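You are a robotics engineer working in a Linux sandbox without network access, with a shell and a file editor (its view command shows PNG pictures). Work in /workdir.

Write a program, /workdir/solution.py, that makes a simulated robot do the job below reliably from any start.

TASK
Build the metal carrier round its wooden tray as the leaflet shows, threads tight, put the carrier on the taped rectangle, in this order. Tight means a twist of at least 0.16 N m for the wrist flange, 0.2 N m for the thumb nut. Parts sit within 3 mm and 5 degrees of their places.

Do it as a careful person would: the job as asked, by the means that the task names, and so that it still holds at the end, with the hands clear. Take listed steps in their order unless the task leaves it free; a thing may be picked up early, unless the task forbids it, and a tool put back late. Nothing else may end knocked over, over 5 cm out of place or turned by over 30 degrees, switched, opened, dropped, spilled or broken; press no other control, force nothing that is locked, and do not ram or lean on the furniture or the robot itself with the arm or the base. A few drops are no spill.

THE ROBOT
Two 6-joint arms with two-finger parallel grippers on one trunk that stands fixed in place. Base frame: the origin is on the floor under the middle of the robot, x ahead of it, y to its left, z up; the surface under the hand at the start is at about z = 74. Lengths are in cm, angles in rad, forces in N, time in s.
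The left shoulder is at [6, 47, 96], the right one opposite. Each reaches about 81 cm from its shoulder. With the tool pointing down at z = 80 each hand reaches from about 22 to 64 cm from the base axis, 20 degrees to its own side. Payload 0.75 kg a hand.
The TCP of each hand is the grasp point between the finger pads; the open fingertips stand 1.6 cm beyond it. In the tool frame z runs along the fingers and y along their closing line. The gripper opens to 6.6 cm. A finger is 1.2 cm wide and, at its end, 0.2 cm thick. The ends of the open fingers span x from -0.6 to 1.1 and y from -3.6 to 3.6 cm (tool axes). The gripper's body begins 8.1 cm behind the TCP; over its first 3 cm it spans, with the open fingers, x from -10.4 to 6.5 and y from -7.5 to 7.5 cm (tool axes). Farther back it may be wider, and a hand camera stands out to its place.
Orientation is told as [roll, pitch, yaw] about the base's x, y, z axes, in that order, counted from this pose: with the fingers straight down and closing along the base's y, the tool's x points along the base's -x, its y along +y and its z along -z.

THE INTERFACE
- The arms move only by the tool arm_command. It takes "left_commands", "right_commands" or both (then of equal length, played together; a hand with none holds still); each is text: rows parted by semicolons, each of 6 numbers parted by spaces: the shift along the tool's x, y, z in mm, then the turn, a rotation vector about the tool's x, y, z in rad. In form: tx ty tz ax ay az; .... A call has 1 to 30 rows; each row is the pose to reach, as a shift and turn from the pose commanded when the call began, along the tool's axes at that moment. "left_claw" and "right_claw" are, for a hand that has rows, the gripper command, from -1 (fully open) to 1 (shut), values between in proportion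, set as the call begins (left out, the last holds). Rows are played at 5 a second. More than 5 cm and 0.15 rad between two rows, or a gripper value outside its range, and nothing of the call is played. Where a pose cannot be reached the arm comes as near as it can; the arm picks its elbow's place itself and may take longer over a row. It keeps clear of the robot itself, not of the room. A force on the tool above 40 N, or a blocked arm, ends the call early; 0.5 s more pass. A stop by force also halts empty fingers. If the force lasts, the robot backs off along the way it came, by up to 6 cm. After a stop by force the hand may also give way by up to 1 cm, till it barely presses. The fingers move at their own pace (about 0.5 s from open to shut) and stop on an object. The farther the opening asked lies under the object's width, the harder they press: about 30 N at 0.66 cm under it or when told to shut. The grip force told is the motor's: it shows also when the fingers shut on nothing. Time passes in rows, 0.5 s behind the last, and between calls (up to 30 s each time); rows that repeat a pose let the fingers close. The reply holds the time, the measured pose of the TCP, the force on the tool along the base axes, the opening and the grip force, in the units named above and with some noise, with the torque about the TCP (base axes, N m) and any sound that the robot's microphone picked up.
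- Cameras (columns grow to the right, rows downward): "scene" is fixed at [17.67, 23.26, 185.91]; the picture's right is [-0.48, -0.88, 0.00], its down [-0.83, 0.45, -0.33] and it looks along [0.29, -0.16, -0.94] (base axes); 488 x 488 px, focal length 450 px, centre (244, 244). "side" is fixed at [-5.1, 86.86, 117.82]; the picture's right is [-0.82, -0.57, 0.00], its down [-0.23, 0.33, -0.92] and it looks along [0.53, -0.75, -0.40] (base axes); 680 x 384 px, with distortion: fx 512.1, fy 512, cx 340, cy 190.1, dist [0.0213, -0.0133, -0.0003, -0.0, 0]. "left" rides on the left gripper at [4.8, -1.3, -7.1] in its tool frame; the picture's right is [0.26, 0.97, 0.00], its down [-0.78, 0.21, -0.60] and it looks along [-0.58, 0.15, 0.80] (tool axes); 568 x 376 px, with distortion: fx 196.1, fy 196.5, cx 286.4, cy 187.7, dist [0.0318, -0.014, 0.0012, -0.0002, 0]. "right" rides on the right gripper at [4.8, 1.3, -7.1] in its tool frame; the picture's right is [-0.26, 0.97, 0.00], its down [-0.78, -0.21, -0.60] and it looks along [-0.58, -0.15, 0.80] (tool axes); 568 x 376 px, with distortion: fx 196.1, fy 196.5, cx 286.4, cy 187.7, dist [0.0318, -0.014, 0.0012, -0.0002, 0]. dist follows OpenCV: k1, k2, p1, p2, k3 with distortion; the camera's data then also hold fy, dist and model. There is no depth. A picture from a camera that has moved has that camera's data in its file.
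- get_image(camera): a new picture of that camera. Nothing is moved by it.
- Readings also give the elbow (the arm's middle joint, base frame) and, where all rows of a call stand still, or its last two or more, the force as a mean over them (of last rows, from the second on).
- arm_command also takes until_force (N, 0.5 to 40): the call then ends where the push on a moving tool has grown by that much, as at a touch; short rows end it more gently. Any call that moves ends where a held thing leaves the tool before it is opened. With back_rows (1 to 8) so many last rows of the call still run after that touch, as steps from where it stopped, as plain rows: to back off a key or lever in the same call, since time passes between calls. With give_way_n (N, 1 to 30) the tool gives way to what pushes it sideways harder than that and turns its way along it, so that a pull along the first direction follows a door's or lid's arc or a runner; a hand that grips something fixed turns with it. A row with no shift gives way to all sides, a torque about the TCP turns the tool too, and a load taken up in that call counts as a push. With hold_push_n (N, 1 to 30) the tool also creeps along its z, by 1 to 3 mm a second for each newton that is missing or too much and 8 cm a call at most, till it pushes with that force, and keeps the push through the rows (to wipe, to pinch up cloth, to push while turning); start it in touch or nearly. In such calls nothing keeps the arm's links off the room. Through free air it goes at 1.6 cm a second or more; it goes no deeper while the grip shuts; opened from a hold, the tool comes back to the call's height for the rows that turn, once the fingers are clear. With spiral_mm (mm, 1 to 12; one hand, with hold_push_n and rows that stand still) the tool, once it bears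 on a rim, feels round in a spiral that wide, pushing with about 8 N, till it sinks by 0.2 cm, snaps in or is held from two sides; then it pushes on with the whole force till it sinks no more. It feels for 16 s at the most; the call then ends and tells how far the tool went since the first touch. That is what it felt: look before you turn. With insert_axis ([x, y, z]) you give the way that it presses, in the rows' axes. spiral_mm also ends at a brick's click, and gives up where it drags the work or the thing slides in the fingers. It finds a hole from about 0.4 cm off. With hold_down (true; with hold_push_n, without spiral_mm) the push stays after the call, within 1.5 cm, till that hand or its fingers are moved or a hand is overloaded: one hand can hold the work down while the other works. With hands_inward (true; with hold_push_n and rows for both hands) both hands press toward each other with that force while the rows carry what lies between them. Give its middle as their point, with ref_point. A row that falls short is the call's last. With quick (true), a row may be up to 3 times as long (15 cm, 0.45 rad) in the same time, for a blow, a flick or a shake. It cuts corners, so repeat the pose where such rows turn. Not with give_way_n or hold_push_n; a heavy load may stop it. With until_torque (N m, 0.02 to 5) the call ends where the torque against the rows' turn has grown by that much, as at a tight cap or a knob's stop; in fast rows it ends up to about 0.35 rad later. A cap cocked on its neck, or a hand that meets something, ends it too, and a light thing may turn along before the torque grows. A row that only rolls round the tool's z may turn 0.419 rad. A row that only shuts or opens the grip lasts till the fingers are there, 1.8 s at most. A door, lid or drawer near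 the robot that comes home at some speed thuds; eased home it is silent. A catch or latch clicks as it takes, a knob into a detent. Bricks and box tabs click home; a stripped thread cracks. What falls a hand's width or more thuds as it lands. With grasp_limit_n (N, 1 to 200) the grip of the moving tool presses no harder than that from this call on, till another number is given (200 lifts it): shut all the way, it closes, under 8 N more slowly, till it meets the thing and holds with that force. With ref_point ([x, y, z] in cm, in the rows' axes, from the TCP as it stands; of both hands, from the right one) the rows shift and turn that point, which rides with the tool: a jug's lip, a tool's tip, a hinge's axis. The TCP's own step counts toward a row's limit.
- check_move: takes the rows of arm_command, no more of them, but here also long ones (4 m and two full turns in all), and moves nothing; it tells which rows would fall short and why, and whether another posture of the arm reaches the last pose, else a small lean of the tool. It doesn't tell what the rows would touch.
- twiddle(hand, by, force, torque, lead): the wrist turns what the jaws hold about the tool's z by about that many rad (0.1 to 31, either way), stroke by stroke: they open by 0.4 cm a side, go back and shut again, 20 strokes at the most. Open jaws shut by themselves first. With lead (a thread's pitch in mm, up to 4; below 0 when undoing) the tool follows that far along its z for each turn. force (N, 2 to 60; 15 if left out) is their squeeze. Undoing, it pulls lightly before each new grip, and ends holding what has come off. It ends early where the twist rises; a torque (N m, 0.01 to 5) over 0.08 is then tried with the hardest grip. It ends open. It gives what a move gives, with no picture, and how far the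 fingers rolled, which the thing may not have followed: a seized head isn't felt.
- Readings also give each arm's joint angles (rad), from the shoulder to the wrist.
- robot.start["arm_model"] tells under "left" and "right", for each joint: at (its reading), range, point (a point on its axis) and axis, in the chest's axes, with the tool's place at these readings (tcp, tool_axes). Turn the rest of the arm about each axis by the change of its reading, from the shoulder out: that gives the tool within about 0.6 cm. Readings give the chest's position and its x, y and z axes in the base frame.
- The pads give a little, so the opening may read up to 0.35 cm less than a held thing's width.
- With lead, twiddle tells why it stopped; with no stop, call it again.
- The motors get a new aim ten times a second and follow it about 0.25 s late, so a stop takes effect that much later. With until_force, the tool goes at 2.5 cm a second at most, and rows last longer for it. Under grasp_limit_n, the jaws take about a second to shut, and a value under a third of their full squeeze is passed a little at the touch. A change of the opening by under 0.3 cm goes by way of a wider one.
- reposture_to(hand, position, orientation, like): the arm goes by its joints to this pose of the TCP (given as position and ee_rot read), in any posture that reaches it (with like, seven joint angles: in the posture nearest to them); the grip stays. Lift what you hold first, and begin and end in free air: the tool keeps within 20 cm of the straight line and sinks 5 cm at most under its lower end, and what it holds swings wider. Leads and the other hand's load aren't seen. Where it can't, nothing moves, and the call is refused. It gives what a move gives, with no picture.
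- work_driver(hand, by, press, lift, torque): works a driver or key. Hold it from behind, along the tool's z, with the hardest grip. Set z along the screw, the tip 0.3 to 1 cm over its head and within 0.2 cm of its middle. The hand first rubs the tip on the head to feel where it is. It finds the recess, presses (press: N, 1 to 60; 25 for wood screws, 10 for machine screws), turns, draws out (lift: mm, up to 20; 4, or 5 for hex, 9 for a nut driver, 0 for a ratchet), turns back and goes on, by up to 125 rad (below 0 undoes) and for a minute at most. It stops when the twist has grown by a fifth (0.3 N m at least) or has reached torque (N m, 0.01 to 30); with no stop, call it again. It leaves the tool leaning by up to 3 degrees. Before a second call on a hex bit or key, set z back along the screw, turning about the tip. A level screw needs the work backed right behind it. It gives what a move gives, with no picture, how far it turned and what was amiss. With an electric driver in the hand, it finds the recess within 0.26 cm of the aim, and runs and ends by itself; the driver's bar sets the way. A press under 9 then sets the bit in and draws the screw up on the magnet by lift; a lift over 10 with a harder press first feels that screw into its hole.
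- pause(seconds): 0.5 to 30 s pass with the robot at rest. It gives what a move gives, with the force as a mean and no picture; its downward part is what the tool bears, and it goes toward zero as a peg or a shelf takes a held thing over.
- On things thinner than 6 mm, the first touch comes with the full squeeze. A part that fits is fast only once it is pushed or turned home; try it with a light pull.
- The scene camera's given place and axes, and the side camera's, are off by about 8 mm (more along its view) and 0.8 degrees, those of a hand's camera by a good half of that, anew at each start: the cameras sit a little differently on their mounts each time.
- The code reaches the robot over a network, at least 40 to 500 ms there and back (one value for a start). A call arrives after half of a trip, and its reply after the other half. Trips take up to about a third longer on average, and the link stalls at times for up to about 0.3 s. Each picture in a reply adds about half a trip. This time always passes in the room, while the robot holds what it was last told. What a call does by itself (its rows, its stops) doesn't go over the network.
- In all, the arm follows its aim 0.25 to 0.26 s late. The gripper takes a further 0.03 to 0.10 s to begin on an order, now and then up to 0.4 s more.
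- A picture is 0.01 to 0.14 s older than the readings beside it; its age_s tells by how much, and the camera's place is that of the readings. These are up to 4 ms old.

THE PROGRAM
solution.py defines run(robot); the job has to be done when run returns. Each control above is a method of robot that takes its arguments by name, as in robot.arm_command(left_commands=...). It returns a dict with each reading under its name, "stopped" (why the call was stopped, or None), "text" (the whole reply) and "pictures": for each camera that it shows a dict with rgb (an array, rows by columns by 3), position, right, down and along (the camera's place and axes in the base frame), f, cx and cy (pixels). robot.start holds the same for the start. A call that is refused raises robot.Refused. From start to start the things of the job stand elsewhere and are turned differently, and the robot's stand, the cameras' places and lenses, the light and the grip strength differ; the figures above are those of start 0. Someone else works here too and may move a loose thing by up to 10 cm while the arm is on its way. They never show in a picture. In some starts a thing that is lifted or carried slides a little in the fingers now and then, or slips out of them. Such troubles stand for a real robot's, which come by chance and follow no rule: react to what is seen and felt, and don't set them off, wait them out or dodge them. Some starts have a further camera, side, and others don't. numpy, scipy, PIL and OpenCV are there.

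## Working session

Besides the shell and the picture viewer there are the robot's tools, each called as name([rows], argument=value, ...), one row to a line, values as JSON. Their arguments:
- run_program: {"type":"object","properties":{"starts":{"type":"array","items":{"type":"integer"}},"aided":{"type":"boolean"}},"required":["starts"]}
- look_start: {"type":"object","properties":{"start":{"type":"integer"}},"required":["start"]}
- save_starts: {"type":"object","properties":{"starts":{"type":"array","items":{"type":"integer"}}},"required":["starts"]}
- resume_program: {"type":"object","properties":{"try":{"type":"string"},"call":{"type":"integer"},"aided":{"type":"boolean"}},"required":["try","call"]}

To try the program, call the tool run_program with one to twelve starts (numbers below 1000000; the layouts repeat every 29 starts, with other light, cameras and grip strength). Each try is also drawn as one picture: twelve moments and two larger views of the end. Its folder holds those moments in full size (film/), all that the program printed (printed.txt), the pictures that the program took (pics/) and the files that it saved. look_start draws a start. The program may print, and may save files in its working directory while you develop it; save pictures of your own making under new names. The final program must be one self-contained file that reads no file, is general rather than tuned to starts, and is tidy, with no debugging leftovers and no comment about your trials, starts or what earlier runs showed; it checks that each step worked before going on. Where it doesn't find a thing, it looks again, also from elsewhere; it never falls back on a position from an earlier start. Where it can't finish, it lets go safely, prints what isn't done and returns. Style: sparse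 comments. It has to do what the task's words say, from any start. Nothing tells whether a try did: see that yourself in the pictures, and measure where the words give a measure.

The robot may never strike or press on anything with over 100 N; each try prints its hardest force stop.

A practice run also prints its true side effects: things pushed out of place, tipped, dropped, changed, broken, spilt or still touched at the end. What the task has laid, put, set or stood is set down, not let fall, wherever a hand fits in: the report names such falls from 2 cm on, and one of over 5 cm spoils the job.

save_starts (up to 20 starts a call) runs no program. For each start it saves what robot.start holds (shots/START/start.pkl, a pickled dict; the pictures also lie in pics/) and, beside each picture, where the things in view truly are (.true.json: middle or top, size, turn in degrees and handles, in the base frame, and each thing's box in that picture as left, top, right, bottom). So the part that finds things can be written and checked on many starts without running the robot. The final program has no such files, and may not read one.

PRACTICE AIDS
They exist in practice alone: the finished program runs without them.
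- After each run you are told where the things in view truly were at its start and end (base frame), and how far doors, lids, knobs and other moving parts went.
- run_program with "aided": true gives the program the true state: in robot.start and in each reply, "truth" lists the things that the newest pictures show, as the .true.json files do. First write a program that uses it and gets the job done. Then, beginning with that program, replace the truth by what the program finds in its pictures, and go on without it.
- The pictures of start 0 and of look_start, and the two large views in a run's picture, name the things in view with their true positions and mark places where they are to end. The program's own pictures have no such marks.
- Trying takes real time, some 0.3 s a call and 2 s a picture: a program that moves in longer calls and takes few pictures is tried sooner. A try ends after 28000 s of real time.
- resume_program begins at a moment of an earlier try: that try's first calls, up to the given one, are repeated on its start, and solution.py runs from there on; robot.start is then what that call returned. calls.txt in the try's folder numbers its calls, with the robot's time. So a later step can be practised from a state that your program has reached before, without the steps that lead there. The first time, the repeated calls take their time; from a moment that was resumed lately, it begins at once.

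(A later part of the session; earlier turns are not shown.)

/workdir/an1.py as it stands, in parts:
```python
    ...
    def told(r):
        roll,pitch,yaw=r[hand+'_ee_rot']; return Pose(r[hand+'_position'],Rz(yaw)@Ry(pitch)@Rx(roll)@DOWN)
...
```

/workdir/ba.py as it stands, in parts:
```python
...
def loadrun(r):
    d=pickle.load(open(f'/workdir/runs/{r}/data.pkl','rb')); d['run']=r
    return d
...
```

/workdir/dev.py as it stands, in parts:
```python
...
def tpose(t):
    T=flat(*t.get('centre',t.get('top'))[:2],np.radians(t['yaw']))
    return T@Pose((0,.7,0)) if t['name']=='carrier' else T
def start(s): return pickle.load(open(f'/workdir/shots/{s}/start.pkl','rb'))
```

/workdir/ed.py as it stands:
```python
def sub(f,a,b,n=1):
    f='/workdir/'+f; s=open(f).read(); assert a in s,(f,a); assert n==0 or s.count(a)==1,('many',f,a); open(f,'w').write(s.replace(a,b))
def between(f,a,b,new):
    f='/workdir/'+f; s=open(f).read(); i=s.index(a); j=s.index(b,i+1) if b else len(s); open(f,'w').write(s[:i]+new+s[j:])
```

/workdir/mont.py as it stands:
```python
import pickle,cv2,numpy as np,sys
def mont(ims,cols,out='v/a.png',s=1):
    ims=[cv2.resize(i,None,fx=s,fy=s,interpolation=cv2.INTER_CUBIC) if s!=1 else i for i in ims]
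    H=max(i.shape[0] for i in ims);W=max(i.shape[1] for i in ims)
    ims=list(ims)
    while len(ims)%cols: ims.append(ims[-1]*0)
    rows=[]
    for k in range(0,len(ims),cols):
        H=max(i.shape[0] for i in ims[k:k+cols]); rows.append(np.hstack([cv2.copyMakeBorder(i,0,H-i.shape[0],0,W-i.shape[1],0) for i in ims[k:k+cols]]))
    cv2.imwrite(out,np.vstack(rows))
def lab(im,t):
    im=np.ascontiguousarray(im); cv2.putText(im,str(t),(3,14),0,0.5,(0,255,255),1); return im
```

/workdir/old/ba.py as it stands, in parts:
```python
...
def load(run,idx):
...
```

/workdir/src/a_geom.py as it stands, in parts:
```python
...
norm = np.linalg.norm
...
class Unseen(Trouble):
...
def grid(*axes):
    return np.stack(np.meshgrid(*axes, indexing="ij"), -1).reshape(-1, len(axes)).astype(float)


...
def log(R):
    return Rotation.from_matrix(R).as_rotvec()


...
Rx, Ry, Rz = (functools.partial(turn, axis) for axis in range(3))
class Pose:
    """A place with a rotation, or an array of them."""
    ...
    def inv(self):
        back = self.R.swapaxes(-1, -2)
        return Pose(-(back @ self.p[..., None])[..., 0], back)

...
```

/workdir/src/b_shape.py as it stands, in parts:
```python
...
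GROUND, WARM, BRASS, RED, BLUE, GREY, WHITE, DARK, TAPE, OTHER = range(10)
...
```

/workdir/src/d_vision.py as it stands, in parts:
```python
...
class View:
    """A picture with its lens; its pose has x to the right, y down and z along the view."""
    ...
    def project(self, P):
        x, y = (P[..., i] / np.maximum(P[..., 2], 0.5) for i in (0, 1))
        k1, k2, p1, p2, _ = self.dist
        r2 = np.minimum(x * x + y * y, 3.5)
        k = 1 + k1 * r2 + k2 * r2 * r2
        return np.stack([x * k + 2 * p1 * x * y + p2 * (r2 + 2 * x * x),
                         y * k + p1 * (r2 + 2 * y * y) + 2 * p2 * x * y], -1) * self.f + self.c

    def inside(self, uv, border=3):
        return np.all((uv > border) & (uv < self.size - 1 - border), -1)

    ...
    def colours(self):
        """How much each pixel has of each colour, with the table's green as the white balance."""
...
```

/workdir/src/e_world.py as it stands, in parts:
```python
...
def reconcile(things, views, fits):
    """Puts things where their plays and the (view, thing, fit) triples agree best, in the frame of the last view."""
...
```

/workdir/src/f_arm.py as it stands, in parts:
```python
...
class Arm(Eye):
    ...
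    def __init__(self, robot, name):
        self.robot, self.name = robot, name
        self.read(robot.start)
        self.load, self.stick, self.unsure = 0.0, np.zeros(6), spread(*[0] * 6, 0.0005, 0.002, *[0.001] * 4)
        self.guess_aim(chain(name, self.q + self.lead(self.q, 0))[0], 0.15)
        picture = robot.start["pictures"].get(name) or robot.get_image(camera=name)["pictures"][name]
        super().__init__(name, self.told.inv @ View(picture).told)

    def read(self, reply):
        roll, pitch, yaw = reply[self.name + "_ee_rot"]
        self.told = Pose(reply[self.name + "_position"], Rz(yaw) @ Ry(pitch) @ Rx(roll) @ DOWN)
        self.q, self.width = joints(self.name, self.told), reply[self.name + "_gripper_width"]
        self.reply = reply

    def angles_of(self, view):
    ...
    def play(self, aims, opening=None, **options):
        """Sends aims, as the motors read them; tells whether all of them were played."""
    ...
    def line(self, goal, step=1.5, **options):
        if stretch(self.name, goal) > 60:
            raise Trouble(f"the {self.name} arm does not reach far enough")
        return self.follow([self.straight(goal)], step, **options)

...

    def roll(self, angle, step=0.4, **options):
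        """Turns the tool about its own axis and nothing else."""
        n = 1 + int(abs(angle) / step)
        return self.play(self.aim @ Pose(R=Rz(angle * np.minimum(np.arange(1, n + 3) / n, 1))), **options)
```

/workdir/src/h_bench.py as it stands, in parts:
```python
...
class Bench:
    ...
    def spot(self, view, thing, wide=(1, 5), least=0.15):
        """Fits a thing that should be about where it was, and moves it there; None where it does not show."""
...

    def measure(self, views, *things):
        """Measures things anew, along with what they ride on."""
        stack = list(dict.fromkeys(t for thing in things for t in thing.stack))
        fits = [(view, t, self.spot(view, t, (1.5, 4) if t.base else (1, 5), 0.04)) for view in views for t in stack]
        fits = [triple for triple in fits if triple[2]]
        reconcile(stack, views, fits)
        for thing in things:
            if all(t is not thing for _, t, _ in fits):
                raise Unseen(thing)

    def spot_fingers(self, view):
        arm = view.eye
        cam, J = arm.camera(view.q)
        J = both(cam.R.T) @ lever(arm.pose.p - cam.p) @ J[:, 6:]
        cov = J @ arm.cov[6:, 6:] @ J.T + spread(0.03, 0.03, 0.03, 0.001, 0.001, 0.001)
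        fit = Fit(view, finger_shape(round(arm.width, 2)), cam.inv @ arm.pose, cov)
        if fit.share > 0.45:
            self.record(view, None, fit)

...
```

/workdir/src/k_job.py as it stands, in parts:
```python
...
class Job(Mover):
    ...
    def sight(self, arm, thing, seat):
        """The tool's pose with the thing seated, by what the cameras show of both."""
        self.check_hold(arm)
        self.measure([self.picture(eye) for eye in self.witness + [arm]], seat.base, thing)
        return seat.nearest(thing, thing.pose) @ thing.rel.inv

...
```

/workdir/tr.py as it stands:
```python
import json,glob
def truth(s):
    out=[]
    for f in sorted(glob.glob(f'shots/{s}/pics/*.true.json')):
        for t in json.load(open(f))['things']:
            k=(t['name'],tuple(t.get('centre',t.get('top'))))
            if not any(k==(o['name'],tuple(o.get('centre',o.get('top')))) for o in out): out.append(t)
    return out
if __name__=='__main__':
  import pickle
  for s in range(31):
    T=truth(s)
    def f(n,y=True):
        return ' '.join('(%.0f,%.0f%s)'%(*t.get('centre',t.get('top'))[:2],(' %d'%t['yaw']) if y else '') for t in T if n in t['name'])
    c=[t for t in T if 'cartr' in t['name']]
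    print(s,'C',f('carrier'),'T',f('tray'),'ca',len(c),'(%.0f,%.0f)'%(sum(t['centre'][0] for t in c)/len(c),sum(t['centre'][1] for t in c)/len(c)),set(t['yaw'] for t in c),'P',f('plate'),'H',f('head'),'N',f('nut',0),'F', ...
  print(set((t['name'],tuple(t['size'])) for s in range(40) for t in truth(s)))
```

```bash
cd /workdir && grep -hE "installed (plate|head)" runs/009_start*/log.txt runs/008*/log.txt | cut -c1-140; python - <<'E'
from ba import *
d=loadrun('011_start33')
T=[c[2].get('truth') for c in d['calls'] if c[2].get('truth')][-1]
C=tpose([t for t in T if t['name']=='carrier'][0])
for t in T: print(t['name'],np.round(C.inv(np.array(t.get('centre',t.get('top')))),2),t.get('yaw'),t.get('tilt'),{k:v for k,v in t.items() if k not in('name','centre','yaw','tilt','box')})
print([ (k,v) for k,v in d['calls'][-3][2].items() if k not in('truth','text')])
E
```

```text
[395 841s p118] * installed plate [0.03 -0.01 0.06|-0.2 -0.0 -0.1] T[-8.1   0.07  7.9 ] y-180 t0
[672 1374s p214] * installed plate [-0.03 0.03 0.15|-0.3 -0.0 0.2] T[ 8.12 -0.04  7.9 ] y-180 t0
[250 447s p70] * installed plate [0.21 -0.05 0.12|0.2 2.1 0.4] T[-7.85  0.05  7.9 ] y0 t2
[303 540s p86] * installed plate [-0.02 -0.16 0.08|-0.9 1.6 0.1] T[ 8.31 -0.05  7.9 ] y-180 t2
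[274 465s p84] * installed plate [-0.00 0.04 -0.03|-0.0 -0.2 -0.1] T[-8.09  0.08  7.9 ] y-180 t0
[313 525s p94] * installed plate [-0.03 0.08 0.02|0.1 1.5 -0.0] T[8.31 0.03 7.9 ] y-180 t2
[243 420s p72] * installed plate [0.02 0.04 0.02|0.3 -0.2 -0.0] T[-8.07  0.04  7.9 ] y0 t0
[283 490s p82] * installed plate [0.00 -0.07 0.09|0.1 1.6 -0.1] T[ 8.37 -0.01  7.9 ] y-180 t2
[443 810s p102] * installed head [0.16 0.06 0.08|0.6 -0.3 0.0] T[ 0.04  0.01 17.7 ] y0 t0
[299 573s p85] * installed plate [-0.01 0.10 0.11|0.4 0.2 -0.0] T[-8.07  0.07  7.9 ] y-180 t0
carrier [ 0.  -0.7  8.9] -90.0 0 {'size': [27.2, 20.2, 17.8], 'foot_top_z': [74.0, 91.8], 'handles': [[43.1, -15.5, 79.4], [43.0, -41.3, 79.4]]}
short wooden tray [-0.1  0.2  1.5] 90.0 0 {'size': [14.6, 17.8, 2.2], 'foot_top_z': [74.4, 76.6]}
inert cartridge [0.  7.  1.7] 9.0 91 {'size': [2.0, 2.0, 13.6], 'foot_top_z': [74.6, 76.9]}
inert cartridge [-0.2 -6.8  1.7] 1.0 91 {'size': [2.0, 2.0, 13.6], 'foot_top_z': [74.3, 77.1]}
inert cartridge [-0.1 -3.1  1.7] -180.0 91 {'size': [2.0, 2.0, 13.6], 'foot_top_z': [74.2, 77.2]}
inert cartridge [-0.2  3.6  1.7] -179.0 91 {'size': [2.0, 2.0, 13.6], 'foot_top_z': [74.3, 77.2]}
inert cartridge [-0.2  0.2  1.7] 154.0 91 {'size': [2.0, 2.0, 13.6], 'foot_top_z': [74.6, 76.9]}
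pierced side plate [-8.1  0.1  7.9] -90.0 0 {'size': [0.4, 13.2, 15.0], 'foot_top_z': [74.4, 89.4]}
pierced side plate [ 8.1 -0.   7.9] 90.0 0 {'size': [0.4, 13.2, 15.0], 'foot_top_z': [74.4, 89.4]}
air cylinder head [ 0.1  0.1 17.7] -90.0 0 {'size': [21.6, 4.0, 4.6], 'foot_top_z': [89.4, 94.0]}
thumb nut [-9.6  0.1 16.9] -45.0 0 {'size': [2.6, 2.6, 1.5], 'foot_top_z': [90.2, 91.7]}
thumb nut [ 9.8 -0.  17. ] -82.0 0 {'size': [2.6, 2.6, 1.5], 'foot_top_z': [90.2, 91.7]}
wrist flange [ 0.1  0.1 20.6] -128.0 0 {'size': [4.2, 4.2, 3.6], 'foot_top_z': [92.8, 96.4]}
blue air coupler [-5.4  0.1 20.3] 0.0 0 {'size': [1.6, 1.6, 2.9], 'foot_top_z': [92.8, 95.7]}
blue air coupler [ 5.6 -0.  20.3] -143.0 0 {'size': [1.6, 1.6, 2.9], 'foot_top_z': [92.8, 95.7]}
taped rectangle [ 0.2 -0.5  0. ] -90.0 None {'top': [42.5, -28.5, 74.0], 'size': [33.0, 25.0]}
[('stopped', None), ('time', 1817.3), ('left_position', [30.87, 49.46, 104.18]), ('left_ee_rot', [-0.014, 0.021, 0.176]), ('left_force', [0.7, 0.0, -0.5]), ('left_moment', [0.0, 0.0, 0.04]), ('left_gripper_width', 2.58), ('left_finger_force', 0.1), ('left_joint angles', [-0.112, -0.344, 0.0, 1.986, 0.016, 1.52, 0.063]), ('left_elbow', [1.41, 46.79, 126.01]), ('right_position', [43.05, -12.68, 81.96]), ('right_ee_rot', [0.67, 0.229, -2.911]), ('right_force', [-9.8, -15.6, 1.8]), ('right_moment', [0.22, -0.15, 0.22]), ('right_gripper_width', 3.03), ('right_finger_force', 0.0), ('right_joint angles', [0.977, 0.925, 0.0, 1.061, -0.616, 1.531, -2.169]), ('right_elbow', [21.22, -23.99, 109.14]), ("right joints allow a turn about the tool's z of", [5.236, -0.873]), ('chest position', [-0.0, -0.01, 96.01]), ('chest axes', [[1.0, 0.0, 0.0], [0.0, 1.0, 0.0], [0.0, 0.0, 1.0]]), ('stops so far', '2, the hardest at 40 N')]
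```

View /workdir/runs/011_start33/film.png

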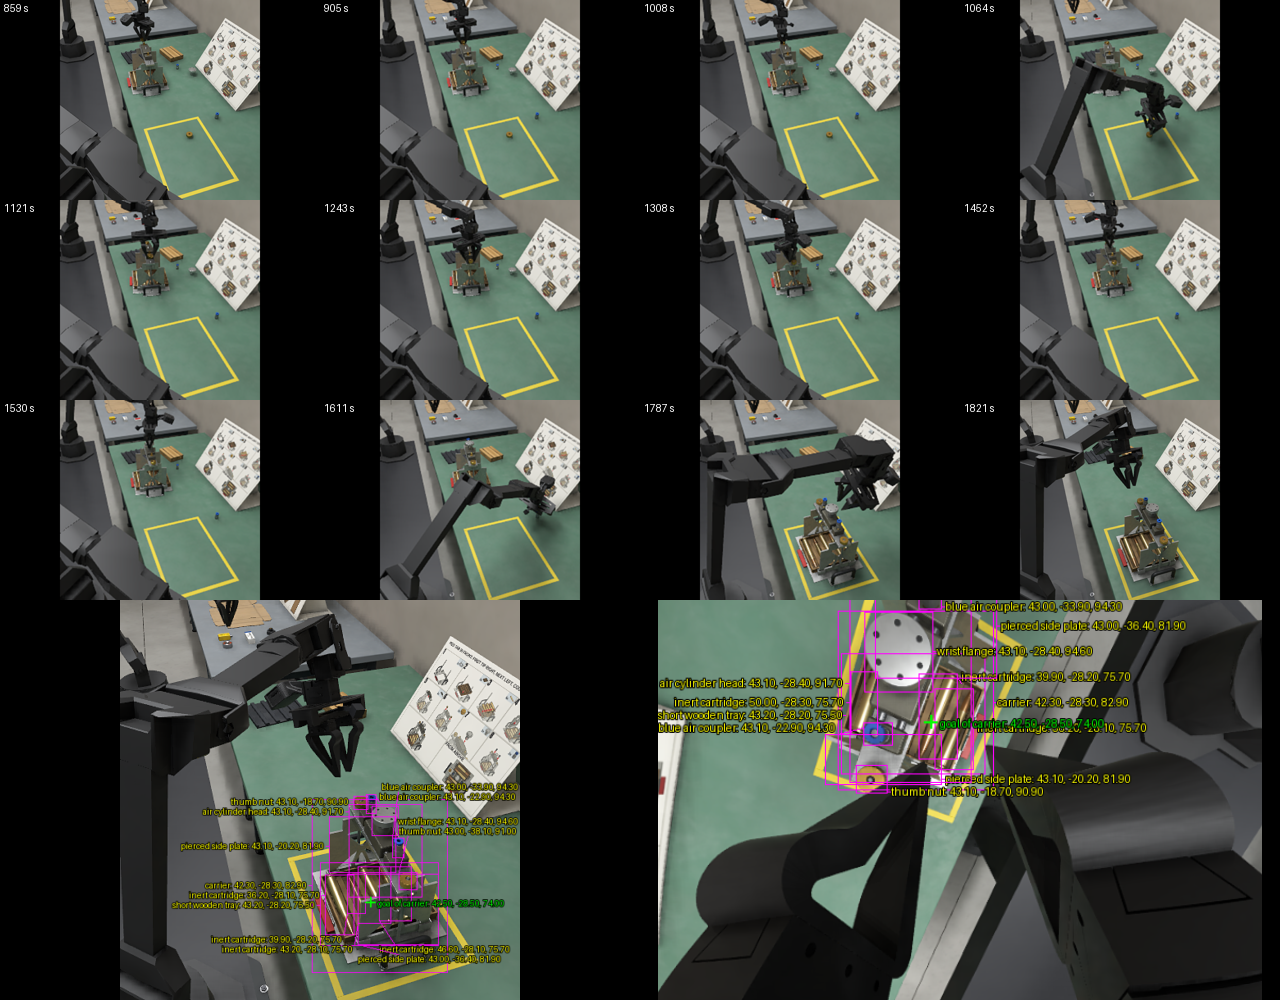

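```bash
cd /workdir && python - <<'E'
from ba import *
for r,a in (('009_start33',240),):
  d=loadrun(r); last=None
  for i,c in enumerate(d['calls']):
    T=c[2].get('truth')
    if not T or i<a: continue
    C=[t for t in T if t['name']=='carrier']
    if not C: continue
    C=tpose(C[0]); out=[]
    for t in T:
        p=C.inv(np.array(t.get('centre',t.get('top'))))
        if ('plate' in t['name'] or 'head' in t['name'] or 'tray' in t['name']) and norm(p[:2])<10: out.append((t['name'][-4:],tuple(np.round(p,1)+0.),t['tilt']))
    key=[o for o in out if o[0]!='head']
    if key!=last and len(key)==3: print(i,' '.join('%s(%.1f %.1f %.1f)t%d'%(n,*p,t) for n,p,t in out)); last=key
E
```

```text
254 tray(0.1 0.2 1.5)t0 late(-8.1 0.0 7.9)t0 late(8.3 -0.4 11.4)t1
255 tray(0.1 0.2 1.5)t0 late(-8.1 0.0 7.9)t0 late(8.3 -0.4 11.3)t1
256 tray(0.1 0.2 1.5)t0 late(-8.1 0.0 7.9)t0 late(8.2 -0.5 11.2)t1
258 tray(0.1 0.2 1.5)t0 late(-8.1 0.0 7.9)t0 late(8.1 -0.5 11.2)t1
259 tray(0.1 0.2 1.5)t0 late(-8.1 0.0 7.9)t0 late(8.2 -0.1 11.1)t0
260 tray(0.1 0.2 1.5)t0 late(-8.1 0.0 7.9)t0 late(8.3 -0.2 10.4)t0
262 tray(0.1 0.2 1.5)t0 late(-8.1 0.0 7.9)t0 late(8.2 -0.2 10.4)t0
264 tray(0.1 0.2 1.5)t0 late(-8.1 0.0 7.9)t0 late(8.2 -0.3 10.8)t0
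265 tray(0.1 0.2 1.5)t0 late(-8.1 0.0 7.9)t0 late(8.3 -0.2 10.3)t0
266 tray(0.1 0.2 1.5)t0 late(-8.1 0.0 7.9)t0 late(8.2 -0.1 10.2)t0
267 tray(0.1 0.2 1.5)t0 late(-8.1 0.0 7.9)t0 late(8.2 -0.3 10.6)t0
268 tray(0.1 0.2 1.5)t0 late(-8.1 0.0 7.9)t0 late(8.4 -0.1 10.4)t0
269 tray(0.1 0.2 1.5)t0 late(-8.1 0.0 7.9)t0 late(8.2 -0.1 10.3)t0
270 tray(0.1 0.2 1.5)t0 late(-8.1 0.0 7.9)t0 late(8.1 -0.2 10.8)t0
271 tray(0.1 0.2 1.5)t0 late(-8.1 0.0 7.9)t0 late(8.3 -0.1 10.4)t0
272 tray(0.1 0.2 1.5)t0 late(-8.1 0.0 7.9)t0 late(8.2 -0.1 9.4)t1
273 tray(0.1 0.2 1.5)t0 late(-8.1 0.0 7.9)t0 late(8.2 -0.1 8.9)t1
274 tray(0.1 0.2 1.5)t0 late(-8.1 0.0 7.9)t0 late(8.2 -0.1 8.3)t1
275 tray(0.1 0.2 1.5)t0 late(-8.1 0.0 7.9)t0 late(8.2 -0.1 8.0)t1
279 tray(0.1 0.2 1.5)t0 late(-8.1 0.0 7.9)t0 late(8.4 0.0 7.9)t2
305 tray(0.0 0.2 1.5)t0 late(-8.1 0.0 7.9)t0 late(8.1 0.0 7.9)t0 head(0.1 0.1 18.5)t0
313 tray(0.0 0.2 1.5)t0 late(-8.2 0.1 7.9)t0 late(8.0 0.0 7.9)t0 head(0.0 0.1 18.5)t0
329 tray(0.0 0.1 1.5)t0 late(-8.1 0.0 7.9)t0 late(8.1 0.0 7.9)t0 head(0.0 0.1 18.5)t1
346 tray(0.0 0.2 1.5)t0 late(-8.1 0.0 7.9)t0 late(8.1 0.0 7.9)t0 head(0.1 0.0 18.5)t0
347 tray(0.0 0.1 1.5)t0 late(-8.1 0.0 7.9)t0 late(8.1 -0.1 7.9)t0 head(0.2 0.0 18.5)t0
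366 tray(0.1 0.1 1.5)t0 late(-8.1 0.1 7.9)t0 late(8.1 0.0 7.9)t0 head(0.1 0.1 18.5)t0
379 tray(0.0 0.1 1.5)t0 late(-8.1 0.1 7.9)t0 late(8.1 -0.1 7.9)t0 head(0.0 0.1 18.5)t1
392 tray(0.0 0.1 1.5)t0 late(-8.2 0.0 7.9)t0 late(8.0 0.0 7.9)t0 head(0.0 0.0 18.5)t1
401 tray(0.0 0.2 1.5)t0 late(-8.1 0.0 7.9)t0 late(8.1 0.0 7.9)t0 head(0.1 0.1 19.2)t1
405 tray(0.0 0.1 1.5)t0 late(-8.1 0.0 7.9)t0 late(8.1 0.0 7.9)t0 head(0.0 0.0 18.5)t1
415 tray(0.0 0.2 1.5)t0 late(-8.1 0.0 7.9)t0 late(8.1 0.0 7.9)t0 head(0.1 0.1 18.5)t1
428 tray(0.1 0.1 1.5)t0 late(-8.1 0.0 7.9)t0 late(8.1 0.0 7.9)t0 head(0.1 0.0 18.5)t1
436 tray(0.0 0.1 1.5)t0 late(-8.1 0.0 7.9)t0 late(8.1 -0.1 7.9)t0 head(0.1 0.0 17.7)t0
479 tray(0.0 0.1 1.5)t0 late(-8.2 0.0 7.9)t0 late(8.0 -0.2 7.9)t0 head(0.0 -0.1 17.7)t0
482 tray(-0.1 0.1 1.5)t0 late(-8.1 0.0 7.9)t0 late(8.0 0.0 7.9)t0 head(0.1 0.0 17.7)t0
483 tray(0.0 0.1 1.5)t0 late(-8.1 0.0 7.9)t0 late(8.0 -0.1 7.9)t0 head(0.0 -0.1 17.7)t0
486 tray(-0.1 0.1 1.5)t0 late(-8.0 0.0 7.9)t0 late(8.1 -0.1 7.9)t0 head(0.1 0.1 17.7)t0
487 tray(0.0 0.2 1.5)t0 late(-8.0 -0.1 7.9)t0 late(8.1 0.1 7.9)t0 head(0.1 0.1 17.7)t0
```

```bash
cd /workdir && python - <<'E'
from ba import *
for r,a,b in (('009_start33',276,306),('009_start14',246,345),('009_start3',310,355)):
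  d=loadrun(r); last=None; print(r)
  for i,c in enumerate(d['calls']):
    T=c[2].get('truth')
    if not T or not a<=i<=b: continue
    C=[t for t in T if t['name']=='carrier']
    if C: CC=tpose(C[0])
    out=[]
    for t in T:
        p=CC.inv(np.array(t.get('centre',t.get('top'))))
        if ('plate' in t['name'] or 'head' in t['name']) and norm(p[:2])<10: out.append((t['name'][-4:],tuple(np.round(p,1)+0.),t['tilt']))
    if out!=last and out and (r[-2:]=='33' or [(o[0],o[2]) for o in out]!=[(o[0],o[2]) for o in last or []]): print(i,c[0][:3],int(c[2]['time']),' '.join('%s(%.1f %.1f %.1f)t%d'%(n,*p,t) for n,p,t in out))
    last=out
E
```

```text
009_start33Traceback (most recent call last):
  File "<stdin>", line 13, in <module>
KeyError: 'time'
```

```bash
cd /workdir && cat > /tmp/q.py <<'E'
from ba import *
for r,a,b in (('009_start33',276,306),('009_start14',246,345),('009_start3',310,355)):
  d=loadrun(r); last=None; print(r)
  for i,c in enumerate(d['calls']):
    T=c[2].get('truth')
    if not T or not a<=i<=b: continue
    C=[t for t in T if t['name']=='carrier']
    if C: CC=tpose(C[0])
    out=[]
    for t in T:
        p=CC.inv(np.array(t.get('centre',t.get('top'))))
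        if ('plate' in t['name'] or 'head' in t['name']) and norm(p[:2])<10: out.append((t['name'][-4:],tuple(np.round(p,1)+0.),t['tilt']))
    if out!=last and out and (r[-2:]=='33' or [(o[0],o[2]) for o in out]!=[(o[0],o[2]) for o in last or []]): print(i,c[0][:3],c[2].get('time'),' '.join('%s(%.1f %.1f %.1f)t%d'%(n,*p,t) for n,p,t in out))
    last=out
E
PYTHONPATH=. python /tmp/q.py; cat vw.py | head -30
```

```text
# vw.py RUN:START:pic[,pic..][:r|a|c] ... [s=scale] [c=cols]   r raw, a all believed things, default = fits; add z to crop to the last fit
from ba import *
def show(spec,s):
    run,st,pics,*mode=spec.split(':'); mode=(mode or [''])[0]; d=loadrun('%03d_start%s'%(int(run),st)); out=[]
    for i in map(int,pics.split(',')):
        v=view_of(d,i); S=v.p['state']
        fits={f['i']:f for f in v.p['fits']}
        items=[(SH(S[j][0]),Pose(*f['rel'])) for j,f in fits.items()]
        if 'a' in mode: items=[(SH(n),v.cam.inv@Pose(*T)) for n,T in S if T is not None]
        if 'l' in mode: items=items[-1:]
        crop=None
        if 'z' in mode:
            sh,rel=items[-1]; uv=v.project(rel(visible(v,sh,rel,v.fing)[:,:3])); a=np.maximum(uv.min(0)-25,0).astype(int); b=(uv.max(0)+25).astype(int); crop=(*a,*b)
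        out.append(lab(draw(v,[] if 'r' in mode else items,s,crop,v.fing,col=(255,255,0),gam=.75),'%s p%d'%(st,i)))
    return out
if __name__=='__main__':
    o=dict(a.split('=') for a in sys.argv[1:] if '=' in a)
    ims=[i for a in sys.argv[1:] if '=' not in a for i in show(a,int(o.get('s',1)))]
    mont(ims,int(o.get('c',min(len(ims),3 if o.get('s','1')=='1' else 2))))Traceback (most recent call last):
  File "/tmp/q.py", line 1, in <module>
    from ba import *
  File "/workdir/ba.py", line 1, in <module>
    from dev import *
  File "/workdir/dev.py", line 2, in <module>
    for _f in sorted(glob.glob('/workdir/src/[a-k]_*.py')): exec(compile(open(_f).read(),_f,'exec'))
                                                            ~~~~^^^^^^^^^^^^^^^^^^^^^^^^^^^^^^^^^^^^
  File "/workdir/src/a_geom.py", line 7, in <module>
    import cv2
ModuleNotFoundError: No module named 'cv2'
```

```bash
cd /workdir && python - < /tmp/q.py
```

```text
009_start33
276 get None late(-8.1 0.0 7.9)t0 late(8.2 -0.1 8.0)t1
279 arm 487.6 late(-8.1 0.0 7.9)t0 late(8.4 0.0 7.9)t2
295 arm 524.3 late(-8.1 0.0 7.9)t0 late(8.4 0.0 7.9)t2 head(0.3 0.0 21.1)t1
297 arm 525.8 late(-8.1 0.0 7.9)t0 late(8.4 0.0 7.9)t2 head(0.3 -0.1 20.6)t0
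299 arm 527.2 late(-8.1 0.0 7.9)t0 late(8.4 0.0 7.9)t2 head(0.1 -0.1 20.3)t1
300 arm 528.3 late(-8.1 0.0 7.9)t0 late(8.4 0.0 7.9)t2 head(0.2 0.0 20.9)t1
301 arm 530.3 late(-8.1 0.0 7.9)t0 late(8.4 0.0 7.9)t2 head(0.3 0.0 20.2)t1
302 arm 531.9 late(-8.1 0.0 7.9)t0 late(8.4 0.0 7.9)t2 head(0.2 0.0 19.3)t1
303 arm 533.6 late(-8.1 0.0 7.9)t0 late(8.4 0.0 7.9)t2 head(0.2 0.0 18.5)t1
304 arm 535.4 late(-8.1 0.0 7.9)t0 late(8.4 0.0 7.9)t2 head(0.2 0.0 18.5)t0
305 arm 541.9 late(-8.1 0.0 7.9)t0 late(8.1 0.0 7.9)t0 head(0.1 0.1 18.5)t0
009_start14
246 arm 444.6 late(-7.8 0.0 7.9)t2
260 arm 477.9 late(-7.8 0.0 7.9)t2 late(8.0 -0.2 11.3)t0
265 arm 485.1 late(-7.8 0.0 7.9)t2 late(8.1 0.0 10.5)t1
268 arm 487.2 late(-7.8 0.0 7.9)t2 late(8.1 -0.1 10.4)t0
270 arm 490.8 late(-7.8 0.0 7.9)t2 late(8.3 0.2 10.4)t1
271 arm 492.0 late(-7.8 0.0 7.9)t2 late(8.3 0.1 10.4)t0
273 arm 495.6 late(-7.8 0.0 7.9)t2 late(8.2 0.0 10.4)t1
274 arm 496.8 late(-7.8 0.0 7.9)t2 late(8.3 0.0 10.3)t0
275 arm 498.1 late(-7.8 0.0 7.9)t2 late(8.1 0.1 10.8)t1
276 arm 500.5 late(-7.8 0.0 7.9)t2 late(8.3 0.0 10.3)t0
279 arm 509.9 late(-7.8 0.0 7.9)t2 late(8.5 0.3 10.1)t1
280 arm 511.8 late(-8.0 0.0 7.9)t0 late(8.4 0.3 11.0)t1
286 arm 516.7 late(-8.0 0.0 7.9)t0 late(8.4 0.2 10.4)t0
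291 arm 528.0 late(-8.0 0.0 7.9)t0 late(8.3 0.2 9.4)t2
292 arm 529.3 late(-8.0 0.0 7.9)t0 late(8.1 0.0 9.4)t1
299 arm 537.6 late(-8.0 0.0 7.9)t0 late(8.3 0.0 7.9)t2
331 arm 604.3 late(-8.0 0.0 7.9)t0 late(8.3 0.0 7.9)t2 head(7.2 0.2 22.4)t0
009_start3
310 arm 524.8 late(-8.1 0.1 7.9)t0 late(8.3 0.0 7.9)t2
341 arm 586.9 late(-8.1 0.1 7.9)t0 late(8.3 0.0 7.9)t2 head(0.1 0.0 20.7)t1
348 arm 600.6 late(-8.1 0.1 7.9)t0 late(8.3 0.0 7.9)t2 head(0.1 0.2 21.6)t0
351 arm 606.1 late(-8.1 0.1 7.9)t0 late(8.3 0.0 7.9)t2 head(0.1 -0.1 21.5)t1
```

```bash
cd /workdir && cp -r src old/src_run11 && python - <<'E'
from ed import *
# arm: sounds, twist
sub('src/f_arm.py','''        self.robot, self.name = robot, name
        self.read(robot.start)''','''        self.robot, self.name, self.snapped = robot, name, False
        self.read(robot.start)''')
sub('src/f_arm.py','''        self.reply = reply
''','''        self.reply, self.twist = reply, -self.told.R[:, 2] @ reply[self.name + "_moment"]
        sounds = "".join(line for line in reply.get("text", "").splitlines() if line.startswith("heard"))
        self.snapped = (self.snapped or "snap" in sounds or "click" in sounds) and "pop" not in sounds
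''')
sub('src/f_arm.py','''    def roll(self, angle, step=0.4, **options):
        """Turns the tool about its own axis and nothing else."""
        n = 1 + int(abs(angle) / step)
        return self.play(self.aim @ Pose(R=Rz(angle * np.minimum(np.arange(1, n + 3) / n, 1))), **options)''',
'''    def roll(self, angle, step=0.4, still=2, **options):
        """Turns the tool about its own axis and nothing else."""
        n = 1 + int(abs(angle) / step)
        return self.play(self.aim @ Pose(R=Rz(angle * np.minimum(np.arange(1, n + 1 + still) / n, 1))), **options)''')
# measure
between('src/h_bench.py','    def measure(self','    def spot_fingers','''    def measure(self, views, thing, near=None):
        """Measures a thing anew, along with what it rides on and with another stack near it."""
        stack = list(dict.fromkeys((near.stack if near else []) + thing.stack))
        fits = [(view, t, self.spot(view, t, (1.5, 4) if t.base else (1, 5), 0.04)) for view in views for t in stack]
        fits = [triple for triple in fits if triple[2]]
        reconcile(stack, views, fits)
        for some in [[thing]] + [near.stack] * bool(near) if near else [[thing]]:
            if all(t not in some for _, t, _ in fits):
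                raise Unseen(some[-1])

''')
sub('src/h_bench.py','[[thing]] + [near.stack] * bool(near) if near else [[thing]]','([thing], (near or thing).stack)')
sub('src/k_job.py','self.witness + [arm]], seat.base, thing)','self.witness + [arm]], thing, seat.base)')
E
grep -n "^heard\|heard" runs/011_start33/calls.txt | head -3; python - <<'E'
import pickle
d=pickle.load(open('/workdir/runs/011_start33/data.pkl','rb'))
for c in d['calls']:
    if 'heard' in c[2]['text']: print([l for l in c[2]['text'].split('\n') if 'heard' in l], {k:v for k,v in c[2].items() if 'hear' in k or 'sound' in k})
s=pickle.load(open('/workdir/shots/0/start.pkl','rb')); print(s.keys())
E
```

```text
['heard: snap'] {'heard': 'snap'}
['heard: pop'] {'heard': 'pop'}
['heard: snap'] {'heard': 'snap'}
['heard: pop'] {'heard': 'pop'}
['heard: snap'] {'heard': 'snap'}
['heard: pop'] {'heard': 'pop'}
dict_keys(['stopped', 'text', 'time', 'left_position', 'left_ee_rot', 'left_force', 'left_moment', 'left_gripper_width', 'left_finger_force', 'left_joint angles', 'left_elbow', 'right_position', 'right_ee_rot', 'right_force', 'right_moment', 'right_gripper_width', 'right_finger_force', 'right_joint angles', 'right_elbow', 'chest position', 'chest axes', 'pictures', 'arm_model'])
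```

```bash
cd /workdir && python - <<'E'
from dev import *
from tr import truth
for s in range(40):
    st=start(s); out=[]
    rect=[t for t in truth(s) if 'rect' in t['name']][0]['top']
    for cam in ('scene','left','right'):
        v=View(st['pictures'][cam]); xy=grid(np.arange(rect[0]-12,rect[0]+30,1.),np.arange(rect[1]-25,rect[1]+90,1.))
        P=v.told.inv(np.c_[xy,np.full(len(xy),74)]); uv=v.project(P); ok=v.inside(uv)&(P[:,2]>3); uv=(uv[ok]+.5).astype(int)
        r,g,b=(v.smooth+5)[uv[:,1],uv[:,0]].T; u,w=np.log(r/g),np.log(b/g); m=(u<-.08)&(g>55)
        G=v.colours[GROUND][uv[:,1],uv[:,0]]
        out.append('%.2f %.2f g%3.0f G%.2f'%(np.median(u[m]),np.median(w[m]),np.median(g[m]),(G[m]>.8).mean()) if m.sum()>30 else '-')
    print(s,' | '.join(out))
E
```

```text
0 -0.23 -0.18 g105 G0.96 | -0.24 -0.18 g111 G0.97 | -0.28 -0.18 g144 G0.96
1 -0.23 -0.17 g117 G0.98 | -0.25 -0.18 g118 G0.97 | -0.25 -0.21 g128 G0.98
2 -0.18 -0.18 g117 G1.00 | -0.22 -0.18 g111 G0.98 | -0.22 -0.20 g121 G0.98
3 -0.27 -0.14 g117 G0.95 | -0.26 -0.13 g112 G0.97 | -0.27 -0.13 g107 G0.96
4 -0.25 -0.21 g123 G0.97 | -0.24 -0.24 g145 G0.97 | -0.29 -0.19 g134 G0.97
5 -0.25 -0.19 g111 G0.95 | -0.26 -0.21 g115 G0.96 | -0.21 -0.25 g114 G0.99
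6 -0.27 -0.14 g132 G0.93 | -0.30 -0.14 g126 G0.90 | -0.29 -0.15 g126 G0.96
7 -0.27 -0.10 g122 G0.94 | -0.27 -0.13 g106 G0.96 | -0.33 -0.09 g125 G0.87
8 -0.24 -0.13 g118 G0.97 | -0.34 -0.10 g122 G0.80 | -0.30 -0.15 g126 G0.96
9 -0.31 -0.13 g129 G0.91 | -0.32 -0.12 g128 G0.90 | -0.29 -0.15 g122 G0.98
10 -0.29 -0.15 g136 G0.93 | -0.22 -0.20 g146 G0.98 | -0.28 -0.19 g124 G0.97
11 -0.27 -0.13 g134 G0.96 | -0.26 -0.18 g127 G0.95 | -0.27 -0.18 g130 G0.97
12 -0.24 -0.18 g116 G0.96 | -0.22 -0.18 g122 G0.98 | -0.27 -0.18 g128 G0.97
13 -0.30 -0.14 g119 G0.93 | -0.27 -0.13 g137 G0.96 | -0.28 -0.17 g119 G0.96
14 -0.27 -0.13 g116 G0.95 | -0.32 -0.08 g132 G0.78 | -0.27 -0.14 g141 G0.96
15 -0.27 -0.17 g119 G0.95 | -0.26 -0.20 g120 G0.98 | -0.26 -0.20 g 93 G0.98
16 -0.10 -0.29 g124 G0.03 | -0.23 -0.23 g150 G0.98 | -0.23 -0.23 g147 G0.98
17 -0.21 -0.19 g106 G0.98 | -0.20 -0.22 g110 G0.99 | -0.22 -0.21 g134 G0.99
18 -0.24 -0.13 g109 G0.97 | -0.31 -0.09 g127 G0.90 | -0.25 -0.13 g132 G0.97
19 -0.22 -0.23 g131 G0.98 | -0.24 -0.23 g134 G0.99 | -0.23 -0.25 g141 G0.98
20 -0.20 -0.20 g120 G0.99 | -0.23 -0.21 g111 G0.96 | -0.24 -0.20 g122 G0.98
21 -0.22 -0.24 g116 G0.98 | -0.24 -0.23 g127 G0.97 | -0.21 -0.26 g111 G0.99
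22 -0.22 -0.19 g110 G0.98 | -0.25 -0.17 g134 G0.96 | -0.22 -0.20 g122 G0.99
23 -0.25 -0.20 g115 G0.96 | -0.23 -0.23 g124 G0.98 | -0.26 -0.22 g113 G0.97
24 -0.28 -0.14 g116 G0.94 | -0.27 -0.15 g118 G0.95 | -0.29 -0.16 g122 G0.95
25 -0.24 -0.19 g127 G0.97 | -0.24 -0.22 g106 G0.97 | -0.23 -0.22 g123 G0.99
26 -0.28 -0.19 g111 G0.95 | -0.29 -0.17 g123 G0.93 | -0.32 -0.13 g144 G0.90
27 -0.23 -0.20 g125 G0.96 | -0.23 -0.24 g127 G0.98 | -0.26 -0.23 g115 G0.98
28 -0.26 -0.13 g109 G0.95 | -0.25 -0.15 g129 G0.98 | -0.25 -0.15 g106 G0.98
29 -0.24 -0.22 g109 G0.96 | -0.26 -0.23 g121 G0.96 | -0.26 -0.24 g125 G0.94
30 -0.23 -0.18 g114 G0.97 | -0.29 -0.17 g118 G0.95 | -0.26 -0.17 g125 G0.98
31 -0.20 -0.18 g133 G0.98 | -0.24 -0.19 g142 G0.97 | -0.26 -0.18 g137 G0.97
32 -0.27 -0.14 g130 G0.94 | -0.25 -0.18 g156 G0.96 | -0.26 -0.14 g135 G0.95
33 -0.26 -0.13 g153 G0.96 | -0.21 -0.17 g140 G0.98 | -0.22 -0.17 g146 G0.98
34 -0.22 -0.19 g153 G0.97 | -0.18 -0.22 g165 G0.99 | -0.12 -0.27 g146 G1.00
35 -0.29 -0.15 g117 G0.93 | -0.30 -0.18 g104 G0.93 | -0.25 -0.21 g107 G0.98
36 -0.26 -0.18 g122 G0.96 | -0.27 -0.18 g127 G0.93 | -0.28 -0.18 g111 G0.98
37 -0.27 -0.14 g110 G0.95 | -0.24 -0.16 g109 G0.97 | -0.28 -0.15 g135 G0.96
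38 -0.28 -0.18 g117 G0.95 | -0.26 -0.19 g152 G0.98 | -0.26 -0.20 g110 G0.98Traceback (most recent call last):
  File "<stdin>", line 5, in <module>
IndexError: list index out of range
```

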